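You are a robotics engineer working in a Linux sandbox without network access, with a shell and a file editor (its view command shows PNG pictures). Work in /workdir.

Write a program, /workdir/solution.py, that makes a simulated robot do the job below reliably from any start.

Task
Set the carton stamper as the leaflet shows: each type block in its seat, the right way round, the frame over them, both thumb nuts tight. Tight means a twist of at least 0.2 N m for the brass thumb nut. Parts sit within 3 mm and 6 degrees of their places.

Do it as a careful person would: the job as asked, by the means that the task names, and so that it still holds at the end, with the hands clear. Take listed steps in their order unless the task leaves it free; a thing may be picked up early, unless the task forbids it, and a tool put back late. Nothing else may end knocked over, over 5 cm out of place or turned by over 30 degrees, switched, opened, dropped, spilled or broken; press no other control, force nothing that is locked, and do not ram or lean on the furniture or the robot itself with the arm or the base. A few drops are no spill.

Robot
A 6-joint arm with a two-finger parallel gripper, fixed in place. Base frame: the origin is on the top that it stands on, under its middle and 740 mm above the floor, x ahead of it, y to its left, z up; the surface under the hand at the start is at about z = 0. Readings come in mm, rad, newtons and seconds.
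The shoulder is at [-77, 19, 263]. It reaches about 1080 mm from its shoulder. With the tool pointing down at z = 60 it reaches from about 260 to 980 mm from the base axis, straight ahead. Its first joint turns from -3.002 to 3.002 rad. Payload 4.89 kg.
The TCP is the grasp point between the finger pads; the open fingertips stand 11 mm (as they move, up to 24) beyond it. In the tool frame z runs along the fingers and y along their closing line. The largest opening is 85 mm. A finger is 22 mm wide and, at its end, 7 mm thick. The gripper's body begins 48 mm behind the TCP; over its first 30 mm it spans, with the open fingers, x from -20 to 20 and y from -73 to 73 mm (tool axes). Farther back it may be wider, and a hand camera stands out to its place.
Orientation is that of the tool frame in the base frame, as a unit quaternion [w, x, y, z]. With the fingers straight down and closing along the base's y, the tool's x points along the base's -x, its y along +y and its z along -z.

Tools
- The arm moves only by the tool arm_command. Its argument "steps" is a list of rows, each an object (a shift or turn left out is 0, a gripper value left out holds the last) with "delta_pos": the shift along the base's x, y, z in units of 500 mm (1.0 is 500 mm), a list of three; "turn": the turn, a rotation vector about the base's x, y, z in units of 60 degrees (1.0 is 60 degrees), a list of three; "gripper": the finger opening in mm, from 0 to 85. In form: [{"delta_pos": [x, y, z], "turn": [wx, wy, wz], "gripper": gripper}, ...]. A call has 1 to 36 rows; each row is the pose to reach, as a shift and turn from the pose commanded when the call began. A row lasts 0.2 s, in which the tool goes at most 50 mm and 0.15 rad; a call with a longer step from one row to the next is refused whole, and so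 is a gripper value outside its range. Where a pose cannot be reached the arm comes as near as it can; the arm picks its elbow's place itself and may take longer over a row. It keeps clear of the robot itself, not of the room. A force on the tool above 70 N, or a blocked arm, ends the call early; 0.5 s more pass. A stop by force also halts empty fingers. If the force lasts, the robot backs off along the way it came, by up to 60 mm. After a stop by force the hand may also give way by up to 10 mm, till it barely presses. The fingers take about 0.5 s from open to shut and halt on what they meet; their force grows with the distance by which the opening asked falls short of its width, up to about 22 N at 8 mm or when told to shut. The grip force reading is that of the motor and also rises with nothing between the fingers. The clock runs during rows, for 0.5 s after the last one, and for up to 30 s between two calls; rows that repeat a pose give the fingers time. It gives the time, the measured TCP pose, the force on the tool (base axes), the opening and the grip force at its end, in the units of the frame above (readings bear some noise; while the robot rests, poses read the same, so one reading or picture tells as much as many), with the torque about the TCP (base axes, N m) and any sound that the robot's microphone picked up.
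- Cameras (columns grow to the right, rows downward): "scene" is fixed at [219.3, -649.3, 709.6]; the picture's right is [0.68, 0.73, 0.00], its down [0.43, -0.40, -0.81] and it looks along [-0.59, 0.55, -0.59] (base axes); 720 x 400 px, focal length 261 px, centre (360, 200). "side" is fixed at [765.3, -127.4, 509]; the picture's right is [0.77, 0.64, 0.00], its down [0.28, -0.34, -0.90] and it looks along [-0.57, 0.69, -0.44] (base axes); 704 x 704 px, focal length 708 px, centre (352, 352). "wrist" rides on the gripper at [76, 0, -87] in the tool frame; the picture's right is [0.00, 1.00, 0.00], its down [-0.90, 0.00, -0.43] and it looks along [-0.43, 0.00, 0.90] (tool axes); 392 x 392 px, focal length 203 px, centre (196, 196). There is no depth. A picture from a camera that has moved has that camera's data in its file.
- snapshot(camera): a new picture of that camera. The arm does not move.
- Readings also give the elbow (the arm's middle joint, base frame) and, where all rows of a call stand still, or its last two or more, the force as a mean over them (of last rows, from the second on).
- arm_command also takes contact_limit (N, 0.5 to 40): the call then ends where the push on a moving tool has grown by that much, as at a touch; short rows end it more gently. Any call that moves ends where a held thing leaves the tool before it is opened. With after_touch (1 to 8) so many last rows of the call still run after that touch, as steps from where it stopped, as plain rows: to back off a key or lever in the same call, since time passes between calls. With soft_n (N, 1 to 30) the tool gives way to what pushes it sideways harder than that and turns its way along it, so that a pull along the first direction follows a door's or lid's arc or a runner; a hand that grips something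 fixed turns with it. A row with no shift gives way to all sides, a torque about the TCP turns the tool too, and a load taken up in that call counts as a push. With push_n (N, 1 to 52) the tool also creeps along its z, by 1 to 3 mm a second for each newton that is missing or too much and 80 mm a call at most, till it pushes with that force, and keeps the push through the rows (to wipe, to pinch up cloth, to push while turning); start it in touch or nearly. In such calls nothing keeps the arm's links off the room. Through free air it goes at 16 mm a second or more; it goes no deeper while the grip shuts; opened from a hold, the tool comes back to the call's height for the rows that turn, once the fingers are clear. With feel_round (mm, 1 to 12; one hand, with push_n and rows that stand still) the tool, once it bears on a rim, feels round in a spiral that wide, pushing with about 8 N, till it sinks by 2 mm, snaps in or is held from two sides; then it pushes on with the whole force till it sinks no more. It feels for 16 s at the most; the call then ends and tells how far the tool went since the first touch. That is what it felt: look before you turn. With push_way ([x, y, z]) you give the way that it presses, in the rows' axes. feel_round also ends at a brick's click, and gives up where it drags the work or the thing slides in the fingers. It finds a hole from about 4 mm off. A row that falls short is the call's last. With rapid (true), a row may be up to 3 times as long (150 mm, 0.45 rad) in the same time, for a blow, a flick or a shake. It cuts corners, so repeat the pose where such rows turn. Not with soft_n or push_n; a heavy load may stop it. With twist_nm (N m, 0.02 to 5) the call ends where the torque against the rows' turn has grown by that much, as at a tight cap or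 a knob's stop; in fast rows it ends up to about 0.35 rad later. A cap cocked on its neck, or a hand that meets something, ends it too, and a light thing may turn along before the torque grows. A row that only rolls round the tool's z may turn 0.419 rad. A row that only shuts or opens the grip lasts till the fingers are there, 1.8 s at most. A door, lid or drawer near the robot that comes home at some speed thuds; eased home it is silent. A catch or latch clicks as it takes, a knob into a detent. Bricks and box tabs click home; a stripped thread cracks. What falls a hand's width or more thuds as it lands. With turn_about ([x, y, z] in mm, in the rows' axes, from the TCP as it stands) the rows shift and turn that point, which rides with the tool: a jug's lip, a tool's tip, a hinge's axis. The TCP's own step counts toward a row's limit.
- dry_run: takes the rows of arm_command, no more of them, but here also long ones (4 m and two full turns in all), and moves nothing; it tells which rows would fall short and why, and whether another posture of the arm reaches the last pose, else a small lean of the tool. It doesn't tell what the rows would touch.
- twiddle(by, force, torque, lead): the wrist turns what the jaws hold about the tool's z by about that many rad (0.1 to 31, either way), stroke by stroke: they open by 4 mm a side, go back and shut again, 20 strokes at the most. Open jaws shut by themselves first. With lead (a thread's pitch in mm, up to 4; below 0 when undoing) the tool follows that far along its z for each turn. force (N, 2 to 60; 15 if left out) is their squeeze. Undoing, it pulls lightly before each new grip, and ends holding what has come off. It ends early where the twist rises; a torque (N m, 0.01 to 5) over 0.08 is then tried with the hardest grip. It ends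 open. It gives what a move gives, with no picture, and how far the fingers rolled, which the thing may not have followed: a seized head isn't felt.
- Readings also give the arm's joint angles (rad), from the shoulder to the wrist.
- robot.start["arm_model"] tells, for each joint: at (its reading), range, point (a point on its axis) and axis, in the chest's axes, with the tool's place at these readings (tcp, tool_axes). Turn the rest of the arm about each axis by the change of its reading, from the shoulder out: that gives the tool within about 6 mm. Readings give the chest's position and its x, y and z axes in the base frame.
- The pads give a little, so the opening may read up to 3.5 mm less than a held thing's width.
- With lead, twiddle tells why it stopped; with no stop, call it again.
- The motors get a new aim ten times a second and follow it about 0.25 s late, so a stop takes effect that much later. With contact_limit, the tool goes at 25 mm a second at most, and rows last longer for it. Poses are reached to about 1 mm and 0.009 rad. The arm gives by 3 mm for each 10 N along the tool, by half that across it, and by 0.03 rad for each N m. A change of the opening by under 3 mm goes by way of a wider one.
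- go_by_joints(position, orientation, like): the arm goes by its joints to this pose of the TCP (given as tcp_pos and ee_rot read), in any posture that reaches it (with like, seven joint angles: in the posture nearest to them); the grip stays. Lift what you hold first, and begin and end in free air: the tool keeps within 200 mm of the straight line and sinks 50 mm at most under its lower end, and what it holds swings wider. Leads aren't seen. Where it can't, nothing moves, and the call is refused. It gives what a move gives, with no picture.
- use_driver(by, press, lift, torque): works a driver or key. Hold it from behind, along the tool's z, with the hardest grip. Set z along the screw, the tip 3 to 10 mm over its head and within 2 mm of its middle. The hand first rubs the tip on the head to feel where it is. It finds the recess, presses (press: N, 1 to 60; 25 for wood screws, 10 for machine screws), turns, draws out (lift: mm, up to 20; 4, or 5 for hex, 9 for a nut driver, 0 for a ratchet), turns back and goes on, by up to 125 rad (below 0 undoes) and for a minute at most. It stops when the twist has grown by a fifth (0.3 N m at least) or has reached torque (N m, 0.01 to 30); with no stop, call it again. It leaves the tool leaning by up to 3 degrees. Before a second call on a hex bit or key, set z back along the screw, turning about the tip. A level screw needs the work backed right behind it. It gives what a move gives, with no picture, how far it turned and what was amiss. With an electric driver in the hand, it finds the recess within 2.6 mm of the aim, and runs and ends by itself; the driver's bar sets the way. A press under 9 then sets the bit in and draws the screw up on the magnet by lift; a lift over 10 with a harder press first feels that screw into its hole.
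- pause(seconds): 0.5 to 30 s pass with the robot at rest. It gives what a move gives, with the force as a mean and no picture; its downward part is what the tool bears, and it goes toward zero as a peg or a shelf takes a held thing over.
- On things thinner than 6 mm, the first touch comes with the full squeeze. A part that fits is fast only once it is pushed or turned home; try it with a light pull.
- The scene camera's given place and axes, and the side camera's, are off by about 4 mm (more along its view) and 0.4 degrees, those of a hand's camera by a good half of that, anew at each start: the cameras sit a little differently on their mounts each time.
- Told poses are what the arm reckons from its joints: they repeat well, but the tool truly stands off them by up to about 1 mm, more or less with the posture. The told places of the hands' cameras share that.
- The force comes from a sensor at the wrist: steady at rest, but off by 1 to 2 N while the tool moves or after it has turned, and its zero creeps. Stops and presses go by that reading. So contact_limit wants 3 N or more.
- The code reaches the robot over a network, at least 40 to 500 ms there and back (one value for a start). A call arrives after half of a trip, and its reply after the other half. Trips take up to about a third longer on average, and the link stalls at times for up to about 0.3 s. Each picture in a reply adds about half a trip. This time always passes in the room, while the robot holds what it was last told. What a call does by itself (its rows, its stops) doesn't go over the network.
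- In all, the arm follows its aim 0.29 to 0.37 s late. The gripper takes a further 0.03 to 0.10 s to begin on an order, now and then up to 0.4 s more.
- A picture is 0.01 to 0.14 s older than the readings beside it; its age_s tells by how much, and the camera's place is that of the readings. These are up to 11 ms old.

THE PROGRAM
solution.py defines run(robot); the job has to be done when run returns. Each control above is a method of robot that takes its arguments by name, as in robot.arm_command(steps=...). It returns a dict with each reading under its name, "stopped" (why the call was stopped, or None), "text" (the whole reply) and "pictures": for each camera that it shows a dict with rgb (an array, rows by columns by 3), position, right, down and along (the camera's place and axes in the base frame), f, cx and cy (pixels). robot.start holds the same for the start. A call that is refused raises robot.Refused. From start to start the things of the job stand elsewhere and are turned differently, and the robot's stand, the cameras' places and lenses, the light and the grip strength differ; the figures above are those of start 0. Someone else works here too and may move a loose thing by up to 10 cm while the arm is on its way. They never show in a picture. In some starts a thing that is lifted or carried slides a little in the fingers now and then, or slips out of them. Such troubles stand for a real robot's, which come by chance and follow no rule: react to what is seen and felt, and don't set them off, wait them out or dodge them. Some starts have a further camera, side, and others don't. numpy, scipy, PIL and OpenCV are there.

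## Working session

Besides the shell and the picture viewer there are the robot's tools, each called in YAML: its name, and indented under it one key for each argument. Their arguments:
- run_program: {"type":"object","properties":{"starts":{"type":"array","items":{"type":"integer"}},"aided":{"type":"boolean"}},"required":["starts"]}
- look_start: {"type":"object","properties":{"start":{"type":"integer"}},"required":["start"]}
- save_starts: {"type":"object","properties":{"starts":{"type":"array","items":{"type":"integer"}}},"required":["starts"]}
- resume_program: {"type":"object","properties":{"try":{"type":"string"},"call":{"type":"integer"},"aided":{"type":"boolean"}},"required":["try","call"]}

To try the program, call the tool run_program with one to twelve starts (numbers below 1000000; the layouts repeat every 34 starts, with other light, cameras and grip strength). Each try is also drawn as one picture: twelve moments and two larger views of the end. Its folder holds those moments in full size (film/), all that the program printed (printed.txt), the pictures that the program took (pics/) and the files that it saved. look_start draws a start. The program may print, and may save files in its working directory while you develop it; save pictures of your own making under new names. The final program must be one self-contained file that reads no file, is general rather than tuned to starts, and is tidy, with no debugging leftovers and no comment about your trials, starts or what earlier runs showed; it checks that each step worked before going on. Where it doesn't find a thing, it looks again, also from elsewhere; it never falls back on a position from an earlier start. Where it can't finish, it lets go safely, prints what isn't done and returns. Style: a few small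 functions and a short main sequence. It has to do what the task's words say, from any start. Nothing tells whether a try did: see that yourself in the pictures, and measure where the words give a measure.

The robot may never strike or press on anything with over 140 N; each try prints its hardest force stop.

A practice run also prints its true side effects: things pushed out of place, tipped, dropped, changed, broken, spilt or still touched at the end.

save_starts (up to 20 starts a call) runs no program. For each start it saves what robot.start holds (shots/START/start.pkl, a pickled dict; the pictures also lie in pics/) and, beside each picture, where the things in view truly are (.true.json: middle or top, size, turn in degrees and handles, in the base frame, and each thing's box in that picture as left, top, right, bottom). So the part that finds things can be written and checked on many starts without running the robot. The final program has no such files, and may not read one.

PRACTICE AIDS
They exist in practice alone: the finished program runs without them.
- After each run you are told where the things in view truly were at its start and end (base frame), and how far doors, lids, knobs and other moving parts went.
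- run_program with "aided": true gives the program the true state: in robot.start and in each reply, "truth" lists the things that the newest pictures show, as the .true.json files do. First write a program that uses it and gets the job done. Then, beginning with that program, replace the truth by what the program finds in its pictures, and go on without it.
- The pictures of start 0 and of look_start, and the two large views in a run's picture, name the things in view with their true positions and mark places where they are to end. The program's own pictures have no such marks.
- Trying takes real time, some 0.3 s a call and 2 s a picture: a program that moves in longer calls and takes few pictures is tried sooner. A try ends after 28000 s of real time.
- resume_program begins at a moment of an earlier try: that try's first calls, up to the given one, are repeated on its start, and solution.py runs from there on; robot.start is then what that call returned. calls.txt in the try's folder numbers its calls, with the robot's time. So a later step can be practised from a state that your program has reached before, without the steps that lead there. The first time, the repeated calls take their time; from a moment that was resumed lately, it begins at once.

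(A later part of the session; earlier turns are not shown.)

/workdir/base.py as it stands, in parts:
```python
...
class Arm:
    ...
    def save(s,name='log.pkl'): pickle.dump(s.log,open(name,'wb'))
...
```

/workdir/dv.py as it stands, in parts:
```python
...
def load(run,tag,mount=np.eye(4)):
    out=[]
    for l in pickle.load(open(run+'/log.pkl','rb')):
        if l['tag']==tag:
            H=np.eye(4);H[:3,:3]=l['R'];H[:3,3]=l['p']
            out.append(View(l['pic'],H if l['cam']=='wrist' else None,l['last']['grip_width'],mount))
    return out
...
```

```bash
cd /workdir && cat src/p_job.py
```

```text
# ---------------------------------------------------------------- handling parts

def let_go(bench, by=8):
    """Opens the fingers a little and draws them up off a part."""
    arm = bench.arm
    bench.last_seen = apply(arm.hand, [0, 0, 16])
    arm.grip(arm.opening + by)
    arm.move(arm.aim @ pose(z=-20), 8)
    arm.rise_to(max(CARRY, arm.aim[2, 3] + 20))


def run_up(grasp):
    """Where the hand begins to feel its way to a grasp: farther off if it leans."""
    return grasp @ pose(z=-45 if grasp[2, 2] < -0.99 else -90)


def take(bench, grasp, width, room=11):
    """Grips a part of this width. Tells whether that worked."""
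    arm = bench.arm
    if not arm.can_reach(run_up(grasp), grasp):
        bench.last_seen, bench.misses = grasp[:3, 3], bench.misses + 1
        return False
    arm.grip(width + room)
    arm.travel(run_up(grasp))
    short = arm.touch(grasp)
    if short > 1:
        arm.lift(1.5)
    if short < 4 and abs(arm.grip(0) - width) < min(3.5, width / 2):
        arm.held, bench.misses = arm.opening, 0
        return True
    dbg('not taken', short, arm.opening)
    bench.misses += 1
    let_go(bench, width + room - arm.opening)
    return False


def reachable(bench, grasps):
    """The grasps that the arm can reach, leaving out as many of the first as have been missed."""
    fit = (grasp for grasp in grasps if bench.arm.can_reach(run_up(grasp), grasp))
    options = list(islice(fit, bench.misses + 2))
    if not options:
        raise Unfinished("a part is out of reach")
    return options[bench.misses % len(options):]


def stances(part, yaws):
    """Yaws and leans for gripping a part: first leaning as it does, then upright, then any."""
    leaning = [(yaw, np.clip(lean_of(part[:3, 2], yaw), *LEAN_RANGE)) for yaw in yaws[:2]]
    leaning.sort(key=lambda stance: -stance[1])
    return (leaning if tilt_of(part) > 25 * DEG else []) + [(yaw, lean) for lean in LEANS for yaw in yaws]


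def set_aside(bench, part, grasp, width):
    """Stands a part on bare table, as upright as the hand can turn it, so that it can be gripped better."""
    arm, places = bench.arm, free_spots(bench)
    yaw = yaw_of(grasp)
    lean = np.clip(wrap(lean_of(-grasp[:3, 2], yaw) - lean_of(part[:3, 2], yaw)), *LEAN_RANGE)
    if not take(bench, grasp, width, 14):
        return
    arm.rise_to(max(CARRY, arm.aim[2, 3] + 25))
    for spot, turn in product(places, np.copysign(90 * DEG, arm.wrist) * np.array([-1, 1])):
        hand = downward(*spot[:2], 0, bearing(spot) + turn, lean) @ pose(z=-FINGERTIP)
        over = raised(hand, CARRY - hand[2, 3])
        if arm.can_reach(over, hand, downward(*spot[:2], 25, yaw_of(hand))):
            arm.travel(over)
            arm.touch(hand, 3)
            dbg('set aside', desc(arm.hand), tilt_of(part) / DEG)
            return let_go(bench, 12)
    raise Unfinished("there is no room to set a part down")


def insert(arm, goal):
    """Lowers a held part into its place, feeling round for it if it stops too high."""
    for reach in (3, 5):
        if arm.touch(raised(goal, -2)) > 4.5:
            log("feel from", desc(inv(goal) @ arm.hand))
            arm.send([arm.aim] * 2, push_n=6, feel_round=reach)
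        log('inserted', desc(inv(goal) @ arm.hand))
        if arm.hand[2, 3] < goal[2, 3] + 4:
            return
        if reach == 3:
            arm.lift(5)
            arm.move(raised(goal, arm.aim[2, 3] - goal[2, 3]))


# ---------------------------------------------------------------- the type blocks

def block_grasps(face):
    """Hand poses that grip a block's body along its two most level axes, by choice across the type's height."""
    sides = np.argsort(abs(face[2, :3]) + [0, -0.3, 0.2])[:2]
    yaws = [bearing(face[:3, axis]) + turn for axis in sides for turn in (np.pi / 2, -np.pi / 2)]
    tip = apply(face, [0, 0, -9]) - [0, 0, 2 + 5 * face[2, 2]]
    return [downward(*tip, yaw, lean) @ pose(z=-FINGERTIP) for yaw, lean in stances(face, yaws)]


def block_width(name, hold):
    """How wide a block is between the fingers: its body, or from below its flange."""
    size = block_size(name) - (0 if hold[2, 2] > 0.4 else np.array([2, 9, 0]))
    return size[abs(hold[:3, 1]).argmax()]


def plan_block(bench, name, face):
    """How to hold a block, and the seat that this hold can bring it to; None if it must be set aside first."""
    holds = [inv(face) @ grasp for grasp in reachable(bench, block_grasps(face))]
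    if tilt_of(face) < DEG:
        holds.sort(key=lambda hold: norm(apply(face @ hold, CAMERA) - bench.plate[:3, 3]))
        for hold, seat in product(holds, block_seats(name)):
            if abs(hold[0, 0]) > 0.999 and bench.can_place(seat @ hold):
                return hold, seat
    return holds[0], None


def seat_block(bench, name, seat, hold):
    """Carries the gripped block to its seat, allowing for how far it has slid down in the fingers."""
    arm = bench.arm
    arm.rise_to(max(CARRY, arm.aim[2, 3] + 25))
    track_plate(bench, seat @ hold)
    view = bench.look(raised(bench.plate @ seat @ hold, 41))
    face = arm.hand @ inv(hold)
    slid, match = best(TYPE[name].fit([view], raised(face, -by), [0, 0.3, 3, 0, 0, 0.02]) for by in (0, 4, 8))
    slide = np.clip(face[2, 3] - slid[2, 3], 0, 12) * (match > 0.7)
    log('slide', face[2, 3] - slid[2, 3], match)
    insert(arm, raised(bench.plate @ seat @ hold, slide))
    let_go(bench)
    check_seats(bench)


def set_block(bench, name):
    """Brings a block into its seat, or one stage nearer to that."""
    rough = face = find_block(bench, name)
    hold, seat = plan_block(bench, name, rough)
    width = block_width(name, hold)
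    if tilt_of(rough) < DEG:
        bench.arm.grip(width + 11)
        face = measure_block(bench, name, rough, rough @ hold)
    if face is None:
        dbg('block gone', name)
        bench.last_seen, bench.overview = rough[:3, 3], []
    elif sits(face, bench.plate @ block_seats(name), 2.7, 5):
        dbg('sits after all', name)
        bench.done.add(name)
    elif apart(face, rough)[1] > 9 * DEG:
        bench.faces[name] = face
    elif seat is None:
        set_aside(bench, face, face @ hold, width)
    elif take(bench, face @ hold, width):
        hold[[0, 2], 3] = (inv(face) @ bench.arm.hand @ pose(z=20))[[0, 2], 3] + [0, 20]
        seat_block(bench, name, seat, hold)


# ---------------------------------------------------------------- the frame

def lower_frame(bench, seat, hold):
    """Lowers the held frame over the studs, after looking how it hangs in the fingers."""
    arm = bench.arm
    tab = pose(0, np.copysign(52, hold[1, 3]), 7)
    edges = FRAME_EDGES - [*tab[:3, 3], 0, 0, 0, 0]
    arm.travel(raised(bench.plate @ seat @ hold, 55))
    for height in (35, 24, 24, 24):
        view = bench.look()
        starts = [arm.hand @ inv(hold) @ tab @ nudge([0, 0, z, 0, pitch * DEG, 0])
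                  for z, pitch in product((0, -5), (0, 8, -8, 16, -16))]
        place, share = best(fit_edges([view], start, edges, [3, 0.5, 3, 0.03, 0.1, 0.01]) for start in starts)
        log('frame in hand', desc(inv(starts[0]) @ place), share)
        if share > 0.4:
            hold = tab @ inv(place) @ arm.hand
        arm.move(raised(bench.plate @ seat @ hold, height), 10)
        if height < 30:
            short = arm.touch(bench.plate @ seat @ hold)
            log('frame left', short)
            if short < 13:
                return
            arm.lift(10)
    insert(arm, bench.plate @ seat @ hold)


def plan_frame(bench, frame, seats):
    """How to hold the frame by one of its tabs, and the way round in which that can bring it to the plate."""
    tabs = (-52, 52) if bench.misses % 2 else (52, -52)
    for lean, y, turn in product(LEANS, tabs, (0, np.pi)):
        hold = downward(0, y, 1 + 11 * abs(np.sin(lean)), turn, lean) @ pose(z=-FINGERTIP)
        if bench.arm.can_reach(run_up(frame @ hold), frame @ hold, raised(frame @ hold, 65)):
            for seat in sorted(seats, key=lambda seat: apart(bench.plate @ seat, frame)[1]):
                if bench.can_place(seat @ hold):
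                    return hold, seat
    raise Unfinished("the frame is out of reach")


def set_frame(bench, name):
    """Lays the frame over the blocks, or finds it lying there."""
    arm = bench.arm
    frame, seats = find_frame(bench), [pose(z=SEATED_FRAME, yaw=turn) for turn in (0, np.pi)]
    if sits(frame, bench.plate @ seats, 3.5, 3.5):
        return bench.done.add(name)
    hold, seat = plan_frame(bench, frame, seats)
    if (abs(apply(inv(bench.plate) @ frame, FRAME_EDGES[:, :3])[:, :2]) > (115, 72)).any(1).all():
        track_plate(bench, seat @ hold)  # unless the frame has fallen on it and hides it
    if take(bench, frame @ hold, 4, 12):
        hold = inv(frame) @ arm.hand
        outline = apply(inv(hold), grid(100, 50, 50).reshape(-1, 3))
        arm.bulk = np.vstack([HAND, np.insert(outline, 3, 10, axis=1)])
        arm.lift(max(45, 87 - frame[2, 3]), 15)
        lower_frame(bench, seat, hold)
        let_go(bench, 4)
        bench.last_seen = bench.plate[:3, 3]


# ---------------------------------------------------------------- the thumb nuts

def nut_grasps(bench, top):
    """Hand poses that grip a nut's head: along its level line, or where the ground beside it is most even."""
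    centre = apply(top, [0, 0, -4.5])
    yaws = bearing(centre) + DEG * np.array([0, 30, -30, 60, -60, 90, -90, 120, -120])
    if abs(top[2, 2]) < np.cos(LEVEL_NUT):
        yaws = bearing(top[:3, 2]) + DEG * np.array([0, 180, 20, -20])
    else:
        view, pads = bench.look(), np.vstack([grid(12, 6, 2, -6) + [0, y, 0] for y in (22, -22)])
        ground = mosaic([view], blueness, np.array([apply(pose(*centre, yaw), pads) for yaw in yaws]))
        uneven = (abs(ground - np.median(ground)) > 0.12).mean((1, 2))
        yaws = yaws[np.argsort(uneven + 0.002 * np.arange(len(yaws)))][:max(4, (uneven < uneven.min() + 0.03).sum())]
    return [downward(*centre, yaw, lean) @ pose(9 * np.tanh(2 * lean), 0, -20.5) for yaw, lean in stances(top, yaws)]


def pull(arm, end, idle):
    """Turns the gripped nut on in small steps, till it bears plenty or the fingers slide on it.

    Gives the greatest twist read and the pose where that was, or no pose if the stroke came to its end first.
    """
    readings, most, peak = [idle, idle], idle, None
    while wrap(yaw_of(arm.aim) - yaw_of(end)) > 0:
        arm.send([arm.aim @ pose(yaw=1.2 * DEG)])
        log('  pull', arm.twist - idle, arm.opening, arm.last['finger_force'])
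        readings = [*readings[-2:], arm.twist]
        if np.median(readings) > most:
            most, peak = np.median(readings), arm.aim
        if most - idle > TWIST + 0.12 or (most - idle > TWIST and max(readings) < most - 0.04):
            return most, peak
    return most, None


def pull_tight(arm, end, idle):
    """Pulls on the gripped nut again and again. Tells whether it proved tight, and what the opened hand reads."""
    surplus = 0
    for _ in range(12):
        arm.grip(0)
        most, peak = pull(arm, end, idle)
        arm.grip(NUT_OPENING)
        idle = arm.twist
        log('  borne', most - idle)
        surplus += most - idle - TWIST
        if peak is None or most - idle < TWIST or surplus > SURPLUS:
            break
        arm.move(peak @ pose(yaw=-6 * DEG))
    return surplus > SURPLUS, idle


def screw_down(arm, grasp, rise):
    """Runs a nut down by its rise in short strokes that keep the fingers off the blocks. Tells if it is tight."""
    arm.grip(NUT_OPENING)
    arm.travel(raised(grasp, 35))
    if arm.touch(raised(grasp, rise)) > 3:
        return False
    idle = arm.twist
    for stroke in range(int(9 * rise) + 25):
        left = max(0, rise - stroke / 9)
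        middle = raised(grasp, left)
        turned = [middle @ pose(yaw=angle * DEG) for angle in np.linspace(-20, 20, 5 if left > 1.2 else 13)]
        arm.send([arm.aim, middle] + turned[:1] * 3, [NUT_OPENING] * 4 + [0])
        spare = idle + SNUG - arm.twist
        free = spare > 0.03 and arm.send(turned[1:], twist_nm=spare) and arm.twist < idle + SNUG
        log('stroke', stroke, free, spare, arm.twist - idle, arm.opening, arm.last['contact_force'])
        if arm.opening < 20:
            return False
        if not free:
            tight, idle = pull_tight(arm, middle @ pose(yaw=26 * DEG), idle)
            if tight:
                return True
            arm.move(middle)
    return False


def tighten_nut(bench, seat, hand, rise):
    """Screws down the nut on a stud. Tells whether it bore the twist and is seen to lie on the frame."""
    track_plate(bench, hand)
    tight = screw_down(bench.arm, bench.plate @ hand, max(0, rise))
    let_go(bench, NUT_OPENING - bench.arm.opening)
    check_seats(bench)
    top = measure_nut(bench, (bench.plate @ seat)[:3, 3])
    log('nut done', tight, top is not None and desc(inv(bench.plate @ seat) @ top))
    return tight and top is not None and tilt_of(top) < DEG and apart(top, bench.plate @ seat)[0] < 2.7


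def start_nut(bench, top, hand):
    """Carries the gripped nut to its stud and sets it on the thread."""
    arm = bench.arm
    goal = raised(hand, STARTED_NUT - SEATED_NUT) @ pose(-apply(inv(arm.hand), top[:3, 3])[0])
    arm.rise_to(max(CARRY, arm.aim[2, 3] + 25))
    track_plate(bench, hand)
    arm.travel(raised(bench.plate @ goal, 25))
    insert(arm, bench.plate @ goal)
    let_go(bench, NUT_OPENING - arm.opening)
    bench.overview = []


def set_nut(bench, name):
    """Tightens a nut that is on its stud, or brings one a stage nearer to that."""
    top, seat = find_nut(bench), pose(STUDS[name], 0, SEATED_NUT)
    hand = min((seat @ downward(0, 0, 16, turn) for turn in (0, np.pi)),
               key=lambda hand: abs(bench.arm.wrist_angle(bench.plate @ hand)))
    x, y, rise = apply(inv(bench.plate @ seat), top[:3, 3])
    if np.hypot(x, y) < 3 and rise < 8.5 and tilt_of(top) < DEG:
        if tighten_nut(bench, seat, hand, rise):
            bench.done.add(name)
        return
    grasp = reachable(bench, nut_grasps(bench, top))[0]
    if tilt_of(top) > DEG or grasp[2, 2] > -0.999:
        set_aside(bench, top, grasp, NUT_WIDTH)
    elif take(bench, grasp, NUT_WIDTH, 12):
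        start_nut(bench, top, hand)


# ---------------------------------------------------------------- the job

STEPS = {**dict.fromkeys(SEATS, set_block), "frame": set_frame, **dict.fromkeys(STUDS, set_nut)}


def undone(bench):
    return [name for name in STEPS if name not in bench.done]


def carry_out(bench, name):
    """Works at a step till it is seen to be done."""
    bench.last_seen, bench.misses = None, 0
    for _ in range(14):
        log('--', name)
        try:
            STEPS[name](bench, name)
        except Slipped:
            dbg('slipped', name, desc(bench.arm.hand))
            bench.last_seen, bench.overview = level(bench.arm.hand[:, 3], 30), []
        if name in bench.done:
            return
    raise Unfinished(f"the part '{name}' would not go into its place")


def withdraw(bench):
    """Puts down whatever is still held and takes the hand clear."""
    arm = bench.arm
    if arm.held:
        with suppress(Slipped, arm.robot.Refused):
            arm.touch(raised(arm.aim, FINGERTIP - arm.aim[2, 3]))
            let_go(bench)
    with suppress(Unfinished, Slipped, arm.robot.Refused):
        arm.travel(raised(arm.aim, 100))


def run(robot):
    """Does the leaflet's steps in their order."""
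    bench = Bench(robot)
    try:
        get_bearings(bench)
        check_seats(bench)
        for name in [*SEATS, *STEPS]:  # the blocks come up twice, in case one is knocked from its seat
            if name not in bench.done:
                carry_out(bench, name)
    except (Unfinished, robot.Refused) as trouble:
        print(f"Stopped: {trouble}.")
    withdraw(bench)
    print(f"Not done: {', '.join(undone(bench))}." if undone(bench) else "The stamper is set.")
```

```bash
cd /workdir && for d in runs/048_start* runs/049_start*; do echo "$d calls $(wc -l < $d/calls.txt) snaps $(grep -c snapshot $d/calls.txt) pics $(ls $d/pics/*.png | wc -l) other: $(awk '{ $1="";$2="";$3=""; print}' $d/calls.txt | sort | uniq -c | tr -s ' \n' ' ')"; done; ls runs/048_start1403/pics | head -12; cat runs/048_start1403/pics/$(ls runs/048_start1403/pics | grep json | sed -n 30p); cat src/m_arm.py
```

```text
runs/048_start1001 calls 1014 snaps 167 pics 170 other:  693 arm_command 154 dry_run 167 snapshot 
runs/048_start1202 calls 948 snaps 158 pics 161 other:  655 arm_command 135 dry_run 158 snapshot 
runs/048_start1403 calls 1211 snaps 202 pics 205 other:  810 arm_command 199 dry_run 202 snapshot 
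runs/048_start1604 calls 1197 snaps 201 pics 204 other:  803 arm_command 193 dry_run 201 snapshot 
runs/048_start1805 calls 916 snaps 145 pics 148 other:  652 arm_command 119 dry_run 145 snapshot 
runs/049_start2006 calls 961 snaps 161 pics 164 other:  661 arm_command 139 dry_run 161 snapshot 
runs/049_start2207 calls 926 snaps 151 pics 154 other:  650 arm_command 125 dry_run 151 snapshot 
runs/049_start2408 calls 900 snaps 147 pics 150 other:  634 arm_command 119 dry_run 147 snapshot 
runs/049_start2609 calls 998 snaps 165 pics 168 other:  674 arm_command 159 dry_run 165 snapshot 
runs/049_start2810 calls 969 snaps 159 pics 162 other:  675 arm_command 135 dry_run 159 snapshot 
000_scene.json
000_scene.png
000_side.json
000_side.png
000_wrist.json
000_wrist.png
004_wrist.json
004_wrist.png
008_wrist.json
008_wrist.png
014_wrist.json
014_wrist.png
{"position": [58.2, 431.9, 196.7], "right": [-0.96, 0.28, 0.0013], "down": [0.2539, 0.8685, 0.4258], "along": [0.1181, 0.4091, -0.9049], "f": 203.3, "cx": 196.0, "cy": 196.0, "age_s": 0.028}# ---------------------------------------------------------------- the arm

# Balls (tool x, y, z and radius) that enclose the hand, its camera and the wrist.
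HAND = np.array([(0, 0, 0, 38), (0, 45, -55, 35), (0, -45, -55, 35), (72, 0, -95, 35), (-55, 0, -95, 35),
                 (0, 0, -160, 55), (0, 0, -240, 65)])
LEANS = DEG * np.array([0, 11, -11, 22, -22, 33, -33])
LEAN_RANGE = DEG * np.array([-30, 55])  # within it the camera and the wrist stay above the other parts
FINGERTIP, CAMERA = 24, (76, 0, -87)

# Heights of the hand at which a held part clears the other parts, and the fingers clear the label printer.
CARRY, OVERHEAD = 92, 165
WALL = -230  # the bench, and the robot's stand with it, has its back to a wall a little beyond this x
ELBOW_LIMIT = -109  # with the elbow at a lower x, the upper arm nears that wall or the robot's own post


class Unfinished(Exception):
    """The job cannot be carried on."""


class Slipped(Exception):
    """A held part has left the fingers."""


def downward(x, y, z, yaw, lean=0.0):
    """A hand pose with the fingers down, leaning about their closing line."""
    return pose(x, y, z, yaw) @ nudge([0, 0, 0, 0, np.pi + lean, 0])


def lean_of(up, yaw):
    """The lean of a hand at this yaw whose fingers point against a direction."""
    return np.arctan2(up[0] * np.cos(yaw) + up[1] * np.sin(yaw), up[2])


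def posture(hand):
    """The first joint's angle at a hand pose, and the x at which the elbow then stands."""
    shoulder, upper_arm, forearm, elbow_aside, wrist_aside, wrist_ahead = (60, 0, 263), 425, 392, 138, 134, 100
    x, y, up = apply(hand, [0, 0, -242]) - shoulder
    out = np.sqrt(max(x * x + y * y - wrist_aside ** 2, 0))
    span = max(np.hypot(out - wrist_ahead, up), 1)
    bend = np.arccos(min((span ** 2 + upper_arm ** 2 - forearm ** 2) / (2 * upper_arm * span), 1))
    pitch = np.arctan2(up, out - wrist_ahead) + bend
    swing = np.arctan2(y, x) - np.arctan2(wrist_aside, out)
    return swing, apply(pose(*shoulder, swing), [upper_arm * np.cos(pitch), elbow_aside, 0])[0]


class Arm:
    """The robot with its last readings; `aim` is the pose last commanded, `held` the width of what it holds."""

    def __init__(self, robot):
        self.robot, self.leaflet, self.bulk, self.held = robot, None, HAND, 0
        self.note(robot.start)
        self.aim = self.hand

    def note(self, reply):
        """Keeps a reply's readings."""
        self.hand = pose(*reply["tcp_pos"])
        self.hand[:3, :3] = Rotation.from_quat(np.roll(reply["ee_rot"], -1)).as_matrix()
        self.opening, self.wrist, self.twist = reply["grip_width"], reply["joint angles"][-1], reply["ft_torque"][2]
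        return reply

    def wrist_angle(self, hand):
        """The last joint's angle at a hand pose."""
        swing = posture(hand)[0] - posture(self.hand)[0]
        return wrap(self.wrist + swing - yaw_of(hand) + yaw_of(self.hand))

    def between(self, start, goal):
        """The straight way between two poses, turning as the wrist allows: its function and its turn."""
        turn = wrap(yaw_of(goal) - yaw_of(start))
        turn += 2 * np.pi * round((self.wrist_angle(start) - self.wrist_angle(goal) - turn) / (2 * np.pi))
        tilt = rotation_vector(pose(yaw=-turn) @ goal @ inv(start))

        def at(t):
            place = pose(yaw=turn * t) @ nudge([0, 0, 0, *tilt * t]) @ start
            place[:3, 3] = start[:3, 3] + t * (goal[:3, 3] - start[:3, 3])
            return place
        return at, abs(turn) + norm(tilt)

    def room(self, hand, elbow_limit=ELBOW_LIMIT):
        """By how much the hand and its load keep off the leaflet and the wall, and the elbow off its limit."""
        balls = apply(hand, self.bulk[:, :3])
        gaps = balls[:, 0] - WALL
        if self.leaflet is not None:
            x, _, z = apply(inv(self.leaflet), balls).T
            front = apply(inv(self.leaflet @ SHEET), balls)[:, 2]
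            gaps = np.minimum(gaps, np.hypot((abs(x) - 210).clip(0), np.maximum(front, z - 267).clip(0)))
        return min(posture(hand)[1] - elbow_limit, *(gaps - self.bulk[:, 3] - 5))

    def route(self, goal):
        """The corners of a clear way to a pose, or None: up, across and down, if need be by a detour."""
        def clear(start, end):
            way = map(self.between(start, end)[0], np.linspace(1, 0, 25))
            return abs(self.wrist_angle(end)) < 2.97 and all(self.room(place) > least for place in way)
        usual, least = min(OVERHEAD, max(self.aim[2, 3], goal[2, 3])), np.clip(self.room(self.aim) - 1, -12, 0)
        for height in (usual, usual + 60, usual + 150, 380, CARRY):
            start, end = (raised(place, max(0, height - place[2, 3])) for place in (self.aim, goal))
            line = map(self.between(start, end)[0], (0, 0.5, 1))
            arc = [outward(place, max(0, 520 - norm(place[:2, 3]))) for place in line]
            unturned, off_wall = pose(*(end - start)[:3, 3]) @ start, pose(170) @ [start, end]
            for detour in ([], [unturned], arc[2:], arc[:1], arc[1:2], arc, off_wall):
                corners = [start, *detour, end]
                if all(map(clear, corners, corners[1:])):
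                    return corners + [goal]
        return None

    def rows(self, poses):
        """A call's rows for a way through some poses; their turns run on beyond half a turn."""
        rows, turn = [], np.zeros(3)
        for place in poses:
            short = rotation_vector(place @ inv(self.aim))
            turn = short if norm(short - turn) < np.pi else short * (1 - 2 * np.pi / norm(short))
            shift = place[:3, 3] - self.aim[:3, 3]
            rows.append({"delta_pos": (shift / 500).tolist(), "turn": (turn / (60 * DEG)).tolist()})
        return rows

    def can_reach(self, *goals):
        """Whether the hand can go to these poses in turn, with some room to spare from the robot's body."""
        allowed = all(abs(self.wrist_angle(goal)) < 2.9 and self.room(goal, ELBOW_LIMIT + 11) > 0 for goal in goals)
        if allowed and (corners := self.route(goals[0])):
            stops = [self.aim, corners[0], *(outward(stop, -7) for stop in (*corners[1:], *goals[1:]))]
            way = [self.between(*leg)[0](t / 3) for leg in zip(stops, stops[1:]) for t in (1, 2, 3)]
            with suppress(self.robot.Refused):
                return "would fall short" not in self.robot.dry_run(steps=self.rows(way))
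        return False

    def send(self, poses, grips=(), **options):
        """One call with a row for each pose. Tells whether it ran to its end."""
        rows = self.rows(poses)
        for row, opening in zip(rows, grips):
            row["gripper"] = float(opening)
        reply = self.note(self.robot.arm_command(steps=rows, **options))
        arrived = not reply["stopped"] and "out of reach" not in reply["text"]
        self.aim = poses[-1] if arrived and "push_n" not in options else self.hand
        if self.opening < self.held / 2 and self.held:
            self.held, self.bulk = 0, HAND
            raise Slipped
        if "left the tool" in (reply["stopped"] or ""):
            return self.move(poses[-1], 10, **options)
        return arrived

    def move(self, goal, step=48.0, **options):
        """Goes straight to a pose, starting and ending gently."""
        at, turn = self.between(self.aim, goal)
        count = 1.5 * max(norm(goal[:3, 3] - self.aim[:3, 3]), 335 * turn) / step
        legs = int(count // 32) + 1
        ease = np.linspace(0, 1, int(count / legs) + 2)[1:]
        ease = ease ** 2 * (3 - 2 * ease)
        return count < 0.002 or all(self.send([at((leg + t) / legs) for t in ease], **options) for leg in range(legs))

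    def travel(self, goal):
        """Goes to a pose in free air; slowly with a bulky load."""
        corners = self.route(goal)
        if not (corners and all(self.move(corner, 48 if self.bulk is HAND else 20) for corner in corners)):
            raise Unfinished("the arm's way is blocked")

    def touch(self, goal, force=4):
        """Creeps towards a pose and stops at a touch. Gives the height left to go."""
        self.move(goal, 7, contact_limit=force)
        return self.hand[2, 3] - goal[2, 3]

    def lift(self, by, step=30.0):
        return self.move(raised(self.aim, by), step)

    def rise_to(self, height):
        return self.lift(max(0, height - self.aim[2, 3]))

    def grip(self, opening):
        """Opens or shuts the fingers. Gives the opening reached."""
        self.held, self.bulk = 0, HAND
        self.send([self.aim], [opening])
        return self.opening
```

```bash
cd /workdir && cat src/n_bench.py
```

```text
# ---------------------------------------------------------------- finding things

class Bench:
    """The arm, what is known of the things on the bench, and the ways of looking at them."""

    def __init__(self, robot):
        self.arm, self.mount, self.plate = Arm(robot), np.eye(4), None
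        self.overview, self.surveyed = [], 0
        self.faces, self.done = {}, set()
        self.last_seen, self.misses = None, 0

    def look(self, hand=None):
        """A view from a hand pose, or from where the hand is; the parts pictured on the leaflet are left out."""
        arm = self.arm
        if hand is not None:
            arm.travel(hand)
        view = View(arm.robot.snapshot(camera="wrist")["pictures"]["wrist"], arm.hand, arm.opening, self.mount)
        if arm.leaflet is not None:
            view.hide(arm.leaflet @ SHEET, 212, 150)
        return view

    def look_from(self, hands):
        return [self.look(hand) for hand in hands if self.arm.can_reach(hand)]

    def look_at(self, point, *offsets):
        """Views of a point, with the hand at these offsets (tool axes) from it; none if it is out of reach."""
        for lean, turn in product(LEANS, np.array([0, 60, -60, 120, -120]) + 15 * (self.surveyed % 3 - 1)):
            hands = [downward(*point, bearing(point) + turn * DEG, lean) @ pose(*offset) for offset in offsets]
            if self.arm.can_reach(*hands):
                return [self.look(hand) for hand in hands]
        return []

    def look_round(self, centre, turns, out, height, lean=0):
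        """Views from a ring over a centre: outwards, or inwards if `out` is below zero."""
        hand = downward(out, 0, height, 0, lean * DEG)
        return self.look_from(pose(*centre[:2], 0, bearing(centre) + turn * DEG) @ hand for turn in turns)

    def over_plate(self, hand):
        """Where to look at the plate from, on the way to a hand pose on it."""
        return self.plate @ downward(0, 0, CARRY, yaw_of(hand)) @ pose(15)

    def can_place(self, hand):
        return self.arm.can_reach(self.over_plate(hand), self.plate @ hand)

    def survey(self):
        """A new overview of the bench, each time from other places."""
        shift, out, height = ((0, 170, 340), (25, 230, 360), (-25, 120, 350))[self.surveyed % 3]
        turns = shift + np.array([-140, -85, -30, 30, 85, 140])
        self.overview, self.surveyed = self.look_round(self.plate[:3, 3], turns, out, height), self.surveyed + 1
        return self.overview

    def surveys(self):
        """The overview at hand, then up to three new ones."""
        return filter(None, chain([self.overview], (self.survey() for _ in range(3))))


def measure_plate(bench, near):
    """The plate's pose if it lies near a point, else None. Its yellow strip tells which way round it is."""
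    views = bench.look_at(near, (0, 70, -340), (0, -70, -340), (-130, 0, -340))
    if not views:
        return None
    place, _ = best(pattern.search(views, near, 100, 5, 60) for pattern in PLATES)
    place, share = fit_edges(views, place, PLATE_EDGES, UPRIGHT, OFF_STEEL)
    sides = apply(place, [grid(35, 1, 1, 12) + [0, y, 0] for y in (-58.5, 58.5)])
    front, back = np.max([mosaic([view], yellowness, sides).mean((1, 2)) for view in views], axis=0)
    log('plate?', desc(place), share, front - back)
    if share < 0.34 or abs(front - back) < 0.37:
        return None
    return pose(*place[:2, 3], 0, yaw_of(place) + np.pi * (back > front))


def find_plate(bench):
    """Looks for the plate from high up, in one direction after another."""
    here, yaw, views, mistaken = level(bench.arm.aim[:, 3], 0), yaw_of(bench.arm.aim), [], []
    here *= 500 / norm(here)
    for height, turn in product((420, 540), (0, 120, 240, 60, 180, 300)):
        views += bench.look_from([downward(*here[:2], height, yaw + turn * DEG)])
        place, match = best(pattern.search(views, here, 600, 10, 24, mistaken) for pattern in PLATES if views)
        if match > (0.45 if len(views) > 2 else 0.6):
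            if (plate := measure_plate(bench, place[:3, 3])) is not None:
                return plate
            mistaken = mistaken[-2:] + [place[:3, 3]]
    raise Unfinished("the stamp plate was not found")


def find_leaflet(bench):
    """Looks all round from high over the bench, then straight at what seems to be the leaflet."""
    views, centre = [], bench.plate[:3, 3] * max(1, 580 / norm(bench.plate[:3, 3]))
    for turns, least in (((-140, -50, 40, 130), 0.62), ((-95, -5, 85), 0.5)):
        views += bench.look_round(centre, turns, 60, 420, -30)
        if not views:
            continue
        rough = LEAFLET.search(views, centre, 600, 15, 48)[0][:3, 3]
        facing = (bearing(rough - centre) - bearing(centre)) / DEG
        views += bench.look_round(centre, (facing - 15, facing + 15), norm(rough - centre) - 320, 420, -28)
        rough = LEAFLET.search(views, centre, 600, 15, 48)[0][:3, 3]
        place, match = LEAFLET.search(views, rough, 30, 4, 180)
        log('leaflet', desc(place), len(views), match)
        if match > least:
            return place
    raise Unfinished("the leaflet, which the hand must keep clear of, was not found")


def calibrate(views, plate):
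    """The plate's pose and the camera's error on its mount, from views of the plate's outline."""
    def errors(trial):
        for view in views:
            view.camera = view.told @ nudge(trial[6:])
        return edge_errors(views, matches, plate @ nudge(trial[:6]))
    change = np.zeros(12)
    for reach in (10, 6, 4, 2, 2):
        matches = [match_edges(view, plate @ nudge(change[:6]), PLATE_EDGES, reach, OFF_STEEL) for view in views]
        change = solve(errors, [9, 9, 0, 0, 0, 0.1, 3, 3, 4, 0.01, 0.01, 0.01], change, reach / 4)
        errors(change)
    return plate @ nudge(change[:6]), nudge(change[6:]), edge_share(views, matches, plate @ nudge(change[:6]))


def get_bearings(bench):
    """Finds the plate and the leaflet, and measures how the camera sits on the hand."""
    x, _, z = bench.arm.aim[:3, 3]
    bench.arm.move(pose(max(0, -x), 0, max(0, 340 - z)) @ bench.arm.aim)
    for shift in (0, 20, -20):
        bench.plate = find_plate(bench)
        bench.arm.leaflet = find_leaflet(bench)
        views = bench.look_round(bench.plate[:3, 3], shift + np.array([110, -10, -130]), 40, 130)
        views += bench.look_round(bench.plate[:3, 3], shift + np.array([-70, 50]), 95, 150)
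        if len(views) > 2:
            plate, mount, share = calibrate(views, bench.plate)
            if share > 0.65:
                bench.plate, bench.mount = plate, mount
                return
    raise Unfinished("the camera could not be checked against the plate")


def fit_plate(views, plate):
    """The plate's pose by its edges or, where the frame hides those, by the type; None if it has been moved."""
    place, share = fit_edges(views, plate, PLATE_EDGES, FLAT, OFF_STEEL)
    log('plate', desc(inv(plate) @ place), share)
    if share > (0.35 if apart(place, plate)[0] < 1.5 else 0.5):
        return place
    place, match = SET_TYPE.fit(views, plate, FLAT, 0.2)
    log('plate by type', desc(inv(plate) @ place), match)
    return place if match > 0.6 else None


def track_plate(bench, hand=None):
    """Measures the plate anew and gives the views; low down if a hand pose on the plate tells how to turn."""
    for _ in range(3):
        if hand is None:
            views = bench.look_at(bench.plate[:3, 3], (-45, 55, -135), (-45, -55, -135))
        else:
            views = [bench.look(bench.over_plate(hand))]
        if views and (place := fit_plate(views, bench.plate)) is not None:
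            bench.plate = place
            return views
        dbg('plate lost')
        bench.plate, bench.overview, bench.faces = find_plate(bench), [], {}
    raise Unfinished("the stamp plate could not be measured")


def check_seats(bench):
    """Notes which blocks sit in their seats, the right way round."""
    views = track_plate(bench)
    for name in SEATS:
        seats = bench.plate @ block_seats(name)
        face, match = TYPE[name].fit(views, seats[0], UPRIGHT)
        if match > 0.5: log('check', name, desc(inv(seats[0]) @ face), match)
        if match > 0.85 and sits(face, seats, 2.7, 5):
            bench.done.add(name)
            bench.faces[name] = face
        elif name in bench.done:
            dbg('unseated', name)
            bench.done.remove(name)
            bench.faces.pop(name, None)


def free_spots(bench):
    """Points of bare table with room for the fingers, the nearest to the plate first."""
    points = bench.plate[:3, 3] + grid(330, 330, 3)
    away = norm(points - bench.plate[:3, 3], axis=-1)
    overview = bench.survey() or [bench.look()]
    colour = mosaic(overview, blueness, points)
    table = np.median(colour[(away > 125) & (away < 160)])
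    bare = (abs(colour - table) < 0.13) & (mosaic(overview, bright_red, points + [0, 0, 32]) < 0.08)
    room = 3 * ndimage.distance_transform_edt(ndimage.median_filter(bare, 3))
    points, cost = points[::8, ::8], (away + 15 * (70 - room).clip(0))[::8, ::8]
    return points[cost < 700][np.argsort(cost[cost < 700])][:40]


def read_type(view, spot):
    """The upright block that a view shows near a spot: its name, its face's pose and the match."""
    return best((name, *face.fit([view], face.search([view], spot, 14, 1.0, 24)[0], FLAT))
                for name, face in TYPE.items())


def unread(bench, spot):
    """Whether a point is well clear of every block that has been noted."""
    return not any((abs(apply(inv(face), spot) + [0, 0, 15.5]) < block_size(name) / 2 + [6, 2, 8]).all()
                   for name, face in bench.faces.items())


def read_from_above(bench, near):
    """Notes the blocks that stand round a point."""
    near = level(near, 36)
    for view in bench.look_at(near, (-50, 0, -135)):
        for spot in spots([view], bright_red, near, 100, 0.06)[:14]:
            name, face, match = read_type(view, spot) if unread(bench, spot) else (None, None, 0)
            if match > 0.87:
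                bench.faces.setdefault(name, face)


def read_tumbled(bench, name, near):
    """Notes a block that lies near a point in any way; if its face does not tell, it is the one named."""
    def allowed(middle):
        return middle[2, 3] > abs(middle[2, :3]) @ block_size(name) / 2 - 8 and unread(bench, middle[:3, 3])
    views = bench.look_round(near, range(-144, 180, 72), -60, OVERHEAD, -15)
    for height in (32, 62) if views else ():
        centres = [level(near, height), *spots(views, paleness, level(near, height), 70, 0.1)]
        for centre in [centre for centre in centres if unread(bench, centre)][:5]:
            middle, match = block_solid(name).find(views, centre, allowed)
            log('tumbled', name, centre, len(views), match, middle is not None and desc(middle))
            if match > 0.17:
                face = middle @ pose(z=15.5)
                if tilt_of(face) < 10 * DEG:
                    name, face, _ = read_type(views[0], face[:3, 3])
                bench.faces[name] = face
                return


def block_leads(bench, name):
    """Looks for blocks, a place at a time: where one was last, then at the red and the pale spots of overviews."""
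    middle = bench.plate[:3, 3] + [0, 0, 34]
    last = middle if bench.last_seen is None else bench.last_seen
    if bench.last_seen is not None:
        yield read_from_above(bench, last)
        yield read_tumbled(bench, name, last)
    for overview in bench.surveys():
        for spot in spots(overview, bright_red, middle, 550, 0.04)[:14]:
            if unread(bench, spot):
                yield read_from_above(bench, spot)
        pale = spots(overview, paleness, middle, 550, 0.1)[:24]
        for spot in sorted(pale, key=lambda s: norm(s - last) + 200 * (not unread(bench, s)))[:8]:
            yield read_tumbled(bench, name, spot)
        bench.faces = {known: face for known, face in bench.faces.items() if known in bench.done}


def find_block(bench, name):
    """Roughly where a block's face is."""
    if name in bench.faces or any(name in bench.faces for _ in block_leads(bench, name)):
        return bench.faces.pop(name)
    raise Unfinished(f"type block {name} was not found")


def measure_block(bench, name, rough, hand):
    """A block's face from two close views over a hand pose, or None if it is not there."""
    views = bench.look_from([hand @ pose(-70, 0, -118), hand @ pose(z=-45)])
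    if not views:
        return None
    face, _ = best(TYPE[name].search(views, level(rough[:, 3], z), 14, 1.0, 24) for z in range(31, 80, 6))
    if name == "O" and apart(face, rough)[1] > np.pi / 2:
        face = face @ pose(yaw=np.pi)
    upright, upright_match = TYPE[name].fit(views, face, UPRIGHT)
    leaning, match = TYPE[name].fit(views, upright, FREE)
    log('block', name, desc(leaning), tilt_of(leaning) / DEG, match, 100 * (match - upright_match))
    if match < 0.85 or read_type(views[0], upright[:3, 3])[0] != name:
        return None
    return upright if tilt_of(leaning) < 10 * DEG else leaning


def measure_frame(bench, near):
    """The frame's pose if it lies near a point, else None."""
    views = bench.look_at(level(near, 22), (-40, 45, -150), (-40, -45, -150))
    views += bench.look_round(near, (-120, 120), -50, OVERHEAD, -10)
    if len(views) < 2:
        return None
    rough, _ = best(FRAME_OUTLINE.search(views, level(near, z), 80, 2, 120) for z in (6, 14, 23, 35, 47))
    for view, y in product(views, (26, -26)):
        view.hide(bench.plate @ pose(0, y, SEATED_FACE), 69, 12.5)
    tilts = product((0, 0.2, -0.2, 0.4, -0.4), (0, 0.17, -0.17))
    starts = [raised(bench.plate, SEATED_FRAME)] + [rough @ nudge([0, 0, 0, *tilt, 0]) for tilt in tilts]
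    fits = [fit_edges(views, start, FRAME_EDGES, [4, 4, 6, 0.1, 0.1, 0.05]) for start in starts]
    place, match = best((place, share + FRAME_OUTLINE.fit(views, place, [0.2, 0.2, 0, 0, 0, 0])[1])
                        for place, share in fits)
    log('frame', desc(rough), desc(place), match)
    return place if match > 1.1 else None


def find_frame(bench):
    """Looks for the frame where it was last, then round the plate and on it."""
    middle = bench.plate[:3, 3] + [0, 0, 22]
    searched = (near for views in bench.surveys()
                for near in (FRAME.search(views, middle, 520, 7, avoid=[middle])[0][:3, 3], middle))
    for near in chain([bench.last_seen], searched):
        if near is not None and (place := measure_frame(bench, near)) is not None:
            return place
    raise Unfinished("the clamping frame was not found")


def measure_flat_nut(views, near):
    """The pose of the top of a nut that shows its top or its underside, and the match."""
    side = best(NUT.search(views, level(near, z), 14, 1.0, 1) for z in range(8, 60, 4))[0]
    upright = NUT.fit(views, side, UPRIGHT)[0]
    tilts = [(0, 0)] + [(0.6 * np.cos(a), 0.6 * np.sin(a)) for a in np.arange(6) * 60 * DEG]
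    starts = [upright @ nudge([0, 0, -4, *tilt, 0]) @ pose(z=4) for tilt in tilts]
    top, match = best(NUT.fit(views, start, FREE) for start in starts)
    underside, other_match = best(NUT_UNDERSIDE.fit(views, start, FREE) for start in starts)
    log('nut', desc(top), match, 'under', desc(underside), 100 * (other_match - match))
    if other_match > match + 0.01:
        return underside @ nudge([0, 0, -9, np.pi, 0, 0]), other_match
    return upright if tilt_of(top) < LEVEL_NUT else top, match


def measure_nut(bench, near):
    """The pose of a nut's top if one lies near a point, else None. Views in which it glares are left out."""
    near = level(near, 25)
    views = bench.look_at(near, (-76, 0, -90), (-50, 90, -85))
    flat, flat_match = best(NUT.search([view], near, 25, 1.0, 1) for view in views)
    profile, match = best(NUT_ON_EDGE.search([view], near, 25, 1.0) for view in views[:1])
    log('nut above', near, flat_match, match)
    if flat_match < 0.55 and match < 0.75:
        return None
    near = (profile if match > flat_match else flat)[:3, 3]
    views = bench.look_at(near, (-100, 68, -85), (-40, 65, -85), (0, 0, -75), (-40, -65, -85), (-100, -68, -85))
    if not views:
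        return None
    matches = [NUT.search([view], near, 14, 1.0, 1)[1] for view in views]
    views = list(compress(views, np.array(matches) >= min(max(matches) - 0.15, np.median(matches))))
    top, flat_match = measure_flat_nut(views, near)
    if match > flat_match:
        middle = best(NUT_ON_EDGE.search(views, level(near, z), 8, 1.0) for z in range(13, 60, 3))[0]
        top = pose(*middle[:3, 3], yaw_of(profile)) @ nudge([4.5, 0, 0, 0, np.pi / 2, 0])
    return top if max(match, flat_match) > 0.78 else None


def find_nut(bench):
    """A nut other than one that has been tightened."""
    def loose(point):
        x, y, _ = apply(inv(bench.plate), point)
        return all(np.hypot(x - stud, y) > 15 for name, stud in STUDS.items() if name in bench.done)
    middle = bench.plate[:3, 3] + [0, 0, 20]
    yellow = (spot for views in bench.surveys() for spot in spots(views, brass, middle, 550, 0.1)[:6])
    for near in chain([bench.last_seen], filter(loose, yellow)):
        top = None if near is None else measure_nut(bench, near)
        if top is not None and loose(top[:3, 3]):
            return top
    raise Unfinished("a thumb nut was not found")
```

```bash
cd /workdir && cat > seq.py <<'E'
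import sys,glob,json,numpy as np,itertools
for d in sys.argv[1:]:
    out=[]
    for f in sorted(glob.glob(d+'/pics/*_wrist.json'),key=lambda f:int(f.split('/')[-1].split('_')[0])):
        j=json.load(open(f)); n=int(f.split('/')[-1].split('_')[0])
        al,dn=np.array(j['along']),np.array(j['down'])
        tz=0.9049*al-0.4258*dn; tx=-0.4258*al-0.9049*dn
        tcp=np.array(j['position'])-76*tx+87*tz
        lean=np.degrees(np.arccos(np.clip(-tz[2],-1,1)))
        out.append((n,int(round(tcp[2]/4)*4),int(round(lean/5)*5)))
    print(d); s=''
    for k,g in itertools.groupby(out,key=lambda o:o[1:]):
        g=list(g); s+=f"{k[0]}{'/%d'%k[1] if k[1] else ''}{'x%d'%len(g) if len(g)>1 else ''}{'@%d'%g[0][0] if k[1] or k[0]>300 else ''} "
    print(s)
E
python3 seq.py runs/048_start1403 runs/048_start1604 runs/049_start2408
```

```text
runs/048_start1403
284 420x3@4 340x3@18 420/30x6@26 132x2 128 152 148 136x2 340x4@75 172x2 164 88 92x2 136x2 172 164 88 172 164 88 92 172 168/15@190 164/15x3@193 360x5@209 172 164/15@245 168/15x2@248 164/15@254 168/15@257 352x5@264 172 160 88 92x2 136x2 160 88 92x2 136x2 160 88 172 160 88 92x2 136x2 164 88 92x2 136x2 160 88 92x2 136x2 340x4@505 172 164 88 92x2 136x2 164 88 92x2 136x2 160 88 92x2 136x2 160/10x2@626 92 108/10@647 88/20@649 172x2 168/10@664 164/10@668 172x2 164/10x2@689 172x2 164/10x2@714 172x2 164/10x2@738 116 112x3 100 112x3 116 112x3 100 112 108x2 92 116 112 108 112 100 112 108 92 136x2 116 112x2 108 100 112 108 360x5@1015 116 112x3 100 108x3 92 116 112x3 100 112x2 92 136x2 116 108x3 100 112 108 
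runs/048_start1604
352@0 420x3@4 316/20x2@19 268/20@24 420@28 340x3@32 420/30x6@41 132x3 152x2 136x2 340x6@94 172 164 88 92x2 136x2 172x3 160 88 92x2 136x2 160 88 92x2 136x2 160 88 172 160 88 172 164 88 360x5@302 172 164 88 352x5@348 348@364 172 160 88 340x6@397 172 164 88 92x2 136x2 160 88 92x2 136x2 172x3 160 88 92x2 136x2 160 88 92x2 136x2 164 88 92x2 136x2 160 88 92x2 136x2 160/10x2@657 92 108/10@677 88/20@679 172x2 164/10x2@694 116 112x3 100 108x3 92 116 112x3 100 112x2 92 136x2 116 112x3 100 112x2 360x5@976 116 112x3 100 112x2 352@1015 348@1018 352@1021 348@1024 352@1027 348@1030 116 112x3 100 112x3 92 116 108 112x2 100 112x2 92 136x2 116 112x3 100 108x2 
runs/049_start2408
316@0 420@4 340x3@8 420/30x6@17 132x3 152 148 136x2 340x6@70 172 160 88 92x2 136x2 172 160 88 92x2 136x2 172x2 160 88 92x2 136x2 164 88 92x2 136x2 164 88 92x2 136x2 160 88 92x2 136x2 160 88 92x2 136x2 160 88 92x2 136x2 164 88 92x2 136x2 160/10x2@439 92 108/10@459 88/20@461 172x2 164/10x2@475 116 108x3 100 108x3 92 116 112x3 100 112x2 92 136x2 116 112 108 112 100 108x2 360x5@720 116 112 108 112 100 108x3 92 116 108 112x2 100 112x2 92 136x2 116 112 108 112 100 108x2 
```

```bash
cd /workdir && python3 seq.py runs/048_start1001 runs/048_start1202 runs/048_start1805 runs/049_start2006 runs/049_start2207 runs/049_start2609 runs/049_start2810; cat > sheet.py <<'E'
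import sys,glob
from PIL import Image,ImageDraw
d=sys.argv[1]; out=sys.argv[2]; rs=[tuple(map(int,a.split('-'))) for a in sys.argv[3:]]
fs=sorted(glob.glob(d+'/pics/*_wrist.png'),key=lambda f:int(f.split('/')[-1].split('_')[0]))
fs=[f for f in fs if any(a<=int(f.split('/')[-1].split('_')[0])<=b for a,b in rs)]
W=6; S=260
im=Image.new('RGB',(W*S,S*((len(fs)+W-1)//W)))
for i,f in enumerate(fs):
    p=Image.open(f).resize((S,S)); ImageDraw.Draw(p).text((3,3),f.split('/')[-1][:-10],fill=(255,255,0)); im.paste(p,(i%W*S,i//W*S))
im.save(out)
E
python3 sheet.py runs/048_start1403 s1403.png 150-200 620-745; sed -n 655,750p runs/048_start1403/calls.txt | tr '\n' ';'
```

```text
runs/048_start1001
344@0 420@4 340x3@8 420/30x6@17 132x2 128 152 148 136x2 340x4@70 172 164 88 92x2 136x2 172 164 88 92x2 136x2 172 164 88 92x2 136x2 164 88 92x2 136x2 160 88 92x2 136x2 164 88 92x2 136x2 172x5 164 88 92x2 136x2 164 88 172 164 88 92x2 136x2 164 88 160 88 92x2 136x2 160/10x2@487 92 108/10@507 88/15@509 172x2 164/10x2@523 116 112x3 100 112 108x2 92 116 108 112x2 100 112x2 92 136x2 116 112x3 100 112x2 360x5@774 116 112 88/10@801 100/10x3@804 88/10x2@813 352x5@825 116 112x3 100 112 108 112 92 116 108 112x2 100 112x2 92 136x2 116 108 112x2 100 108x2 
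runs/048_start1202
248 420x3@4 340x3@19 420/30x6@28 132 128x2 152x2 136x2 340x4@81 172x2 164 88 92x2 136x2 172x2 164 88 92x2 136x2 164 88 172 164 88 92x2 136x2 160 88 92x2 136x2 160 88 92x2 132x2 356x5@318 168 160 88x3 136x2 172x2 160 88 92x2 136x2 164 88 92x2 136x2 160 88 92x2 136x2 160/10x2@492 92 108/10@512 88/20@514 172x2 164/10x2@528 116 108x3 100 112 108 112 92 116 112x3 100 112 108 92 136x2 116 112x3 100 112 108 352x5@765 116 112 108 112 100 108x3 92 116 112x3 100 112x2 92 136x2 116 112x3 100 108x2 
runs/048_start1805
296 420@4 340x3@8 420/30x6@16 132x3 152x2 136x2 340x4@65 172 164 88 92x2 136x2 172x4 164 88 92x2 136x2 164 88 92x2 136x2 160 88 92x2 136x2 164 88 92x2 136x2 164 88 92x2 136x2 164 88 92x2 136x2 160 88 92x2 136x2 164 88 92x2 136x2 160/10x2@434 92 108/10@454 88/20@456 172x2 164/10x2@471 116 108x2 112 100 112 108x2 92 116 112 108 112 100 112 108 92 136x2 116 112x3 100 112 108 360x4@717 116 112x3 100 112x3 92 116 112x3 100 112x2 92 136x2 116 108x2 112 100 112x2 
runs/049_start2006
276 420x2@4 340x3@11 420/30x6@20 132x2 128 152x2 136x2 340x4@70 172 164 88 172 164 88 92x2 136x2 172x3 164 88 92x2 136x2 164 88 92x2 136x2 160 88 92x2 136x2 160 88 92x2 136x2 160 88 92x2 136x2 160 88 92x2 136x2 160 88 92x2 136x2 164 88 92x2 136x2 160/10x2@454 92 108/10@475 88/15@477 172x2 164/10x2@492 116 112 108 112 100 112x2 360x5@523 116 112 108 112 100 108 112x2 92 116 112x3 100 112x2 92 136x2 116 112x3 100 112x2 352x5@782 116 108 112x2 100 112x3 92 116 112x3 100 112x2 92 136x2 116 112x3 100 112x2 
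runs/049_start2207
276 420@4 340x3@8 420/30x6@16 132 128 132 152x2 136x2 340x6@66 172x2 160 88 92x2 136x2 164 88 92x2 136x2 160 88 92x2 136x2 160 88 92x2 136x2 160 88 92x2 136x2 172x6 160 88 92x2 136x2 164 88 92x2 136x2 164 88 92x2 136x2 160 88 92x2 136x2 160/10x2@448 92 108/10@469 88/20@471 172x2 164/10x2@486 116 112x3 100 112x3 92 116 112 108x2 100 112x2 92 136x2 116 112x3 100 112x2 360x5@732 116 112x3 100 112x3 92 116 112 108 112 100 108x2 92 136x2 116 108 112x2 100 112x2 
runs/049_start2609
348@0 420@4 340x3@8 420/30x6@16 132 128 132 152 148 136x2 340x4@65 172x2 164 88 172 164 88 92x2 136x2 164 88 92x2 136x2 164 88 92x2 136x2 160 88 92x2 136x2 164 88 92x2 136x2 360x5@294 172 164 88 92x2 136x2 164 88 92x2 136x2 160 88 92x2 136x2 172 164 88 92x2 136x2 160/10x2@460 92 108/10@480 88/15@482 172x2 164/10x2@497 116 112 108 112 100 112x3 92 116 112x3 100 112x2 92 136x2 116 112 108 112 100 108 112 352x5@730 116 112 88/10@756 100/10x3@759 88/10x2@768 340x4@793 116 112x3 100 112x3 92 116 112x3 100 112x2 92 136x2 116 108x3 100 112x2 
runs/049_start2810
316@0 420x2@4 340x3@11 420/30x6@20 128 132x2 152 148 136x2 340x4@72 172 160 88 92x2 136x2 172x4 164 88 92x2 136x2 160 88 92x2 136x2 160 88 92x2 136x2 160 88 92x2 136x2 164 88 92x2 132x2 160 88x3 136x2 160 88 92x2 136x2 164 88 92x2 136x2 160/10x2@442 92 108/10@462 88/15@464 172x2 164/10x2@479 116 112x3 100 112x3 92 116 112x3 100 112x2 92 136x2 116 112x3 100 112x2 360x4@740 116 112x3 100 112x3 352x5@782 116 112x3 100 108 112x2 92 116 112x3 100 112x2 92 136x2 116 112x3 100 112x2 
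655 916.0 s arm_command;656 916.1 s snapshot;657 917.6 s arm_command;658 917.7 s snapshot;659 917.9 s dry_run;660 923.4 s arm_command;661 923.5 s snapshot;662 923.7 s dry_run;663 928.9 s arm_command;664 934.0 s arm_command;665 934.1 s snapshot;666 938.8 s dry_run;667 938.9 s dry_run;668 939.0 s dry_run;669 940.0 s arm_command;670 941.5 s arm_command;671 942.9 s arm_command;672 945.7 s arm_command;673 946.6 s arm_command;674 947.6 s arm_command;675 949.1 s arm_command;676 950.2 s arm_command;677 950.4 s dry_run;678 951.5 s arm_command;679 956.4 s arm_command;680 956.5 s snapshot;681 958.0 s arm_command;682 958.1 s snapshot;683 958.3 s dry_run;684 963.9 s arm_command;685 964.0 s snapshot;686 964.1 s dry_run;687 969.3 s arm_command;688 974.5 s arm_command;689 974.5 s snapshot;690 979.3 s dry_run;691 986.3 s arm_command;692 987.4 s arm_command;693 987.6 s snapshot;694 989.0 s arm_command;695 990.0 s arm_command;696 990.1 s snapshot;697 990.8 s dry_run;698 991.9 s arm_command;699 992.0 s snapshot;700 993.2 s arm_command;701 993.4 s snapshot;702 994.8 s arm_command;703 995.8 s arm_command;704 995.9 s snapshot;705 996.9 s arm_command;706 998.2 s arm_command;707 998.3 s snapshot;708 999.5 s arm_command;709 999.7 s snapshot;710 1001.2 s snapshot;711 1001.4 s dry_run;712 1001.5 s dry_run;713 1001.6 s dry_run;714 1002.8 s arm_command;715 1005.9 s arm_command;716 1007.0 s arm_command;717 1010.0 s arm_command;718 1011.1 s arm_command;719 1012.7 s arm_command;720 1012.8 s dry_run;721 1013.6 s arm_command;722 1015.2 s arm_command;723 1018.1 s arm_command;724 1018.2 s snapshot;725 1019.7 s arm_command;726 1020.6 s arm_command;727 1020.7 s snapshot;728 1021.1 s dry_run;729 1022.3 s arm_command;730 1022.4 s snapshot;731 1023.6 s arm_command;732 1023.7 s snapshot;733 1025.1 s arm_command;734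 1026.1 s arm_command;735 1026.2 s snapshot;736 1027.2 s arm_command;737 1028.5 s arm_command;738 1028.6 s snapshot;739 1029.8 s arm_command;740 1029.9 s snapshot;741 1032.0 s snapshot;742 1032.2 s dry_run;743 1032.3 s dry_run;744 1032.4 s dry_run;745 1033.6 s arm_command;746 1036.5 s arm_command;747 1037.7 s arm_command;748 1040.6 s arm_command;749 1041.9 s arm_command;750 1043.4 s arm_command;
```

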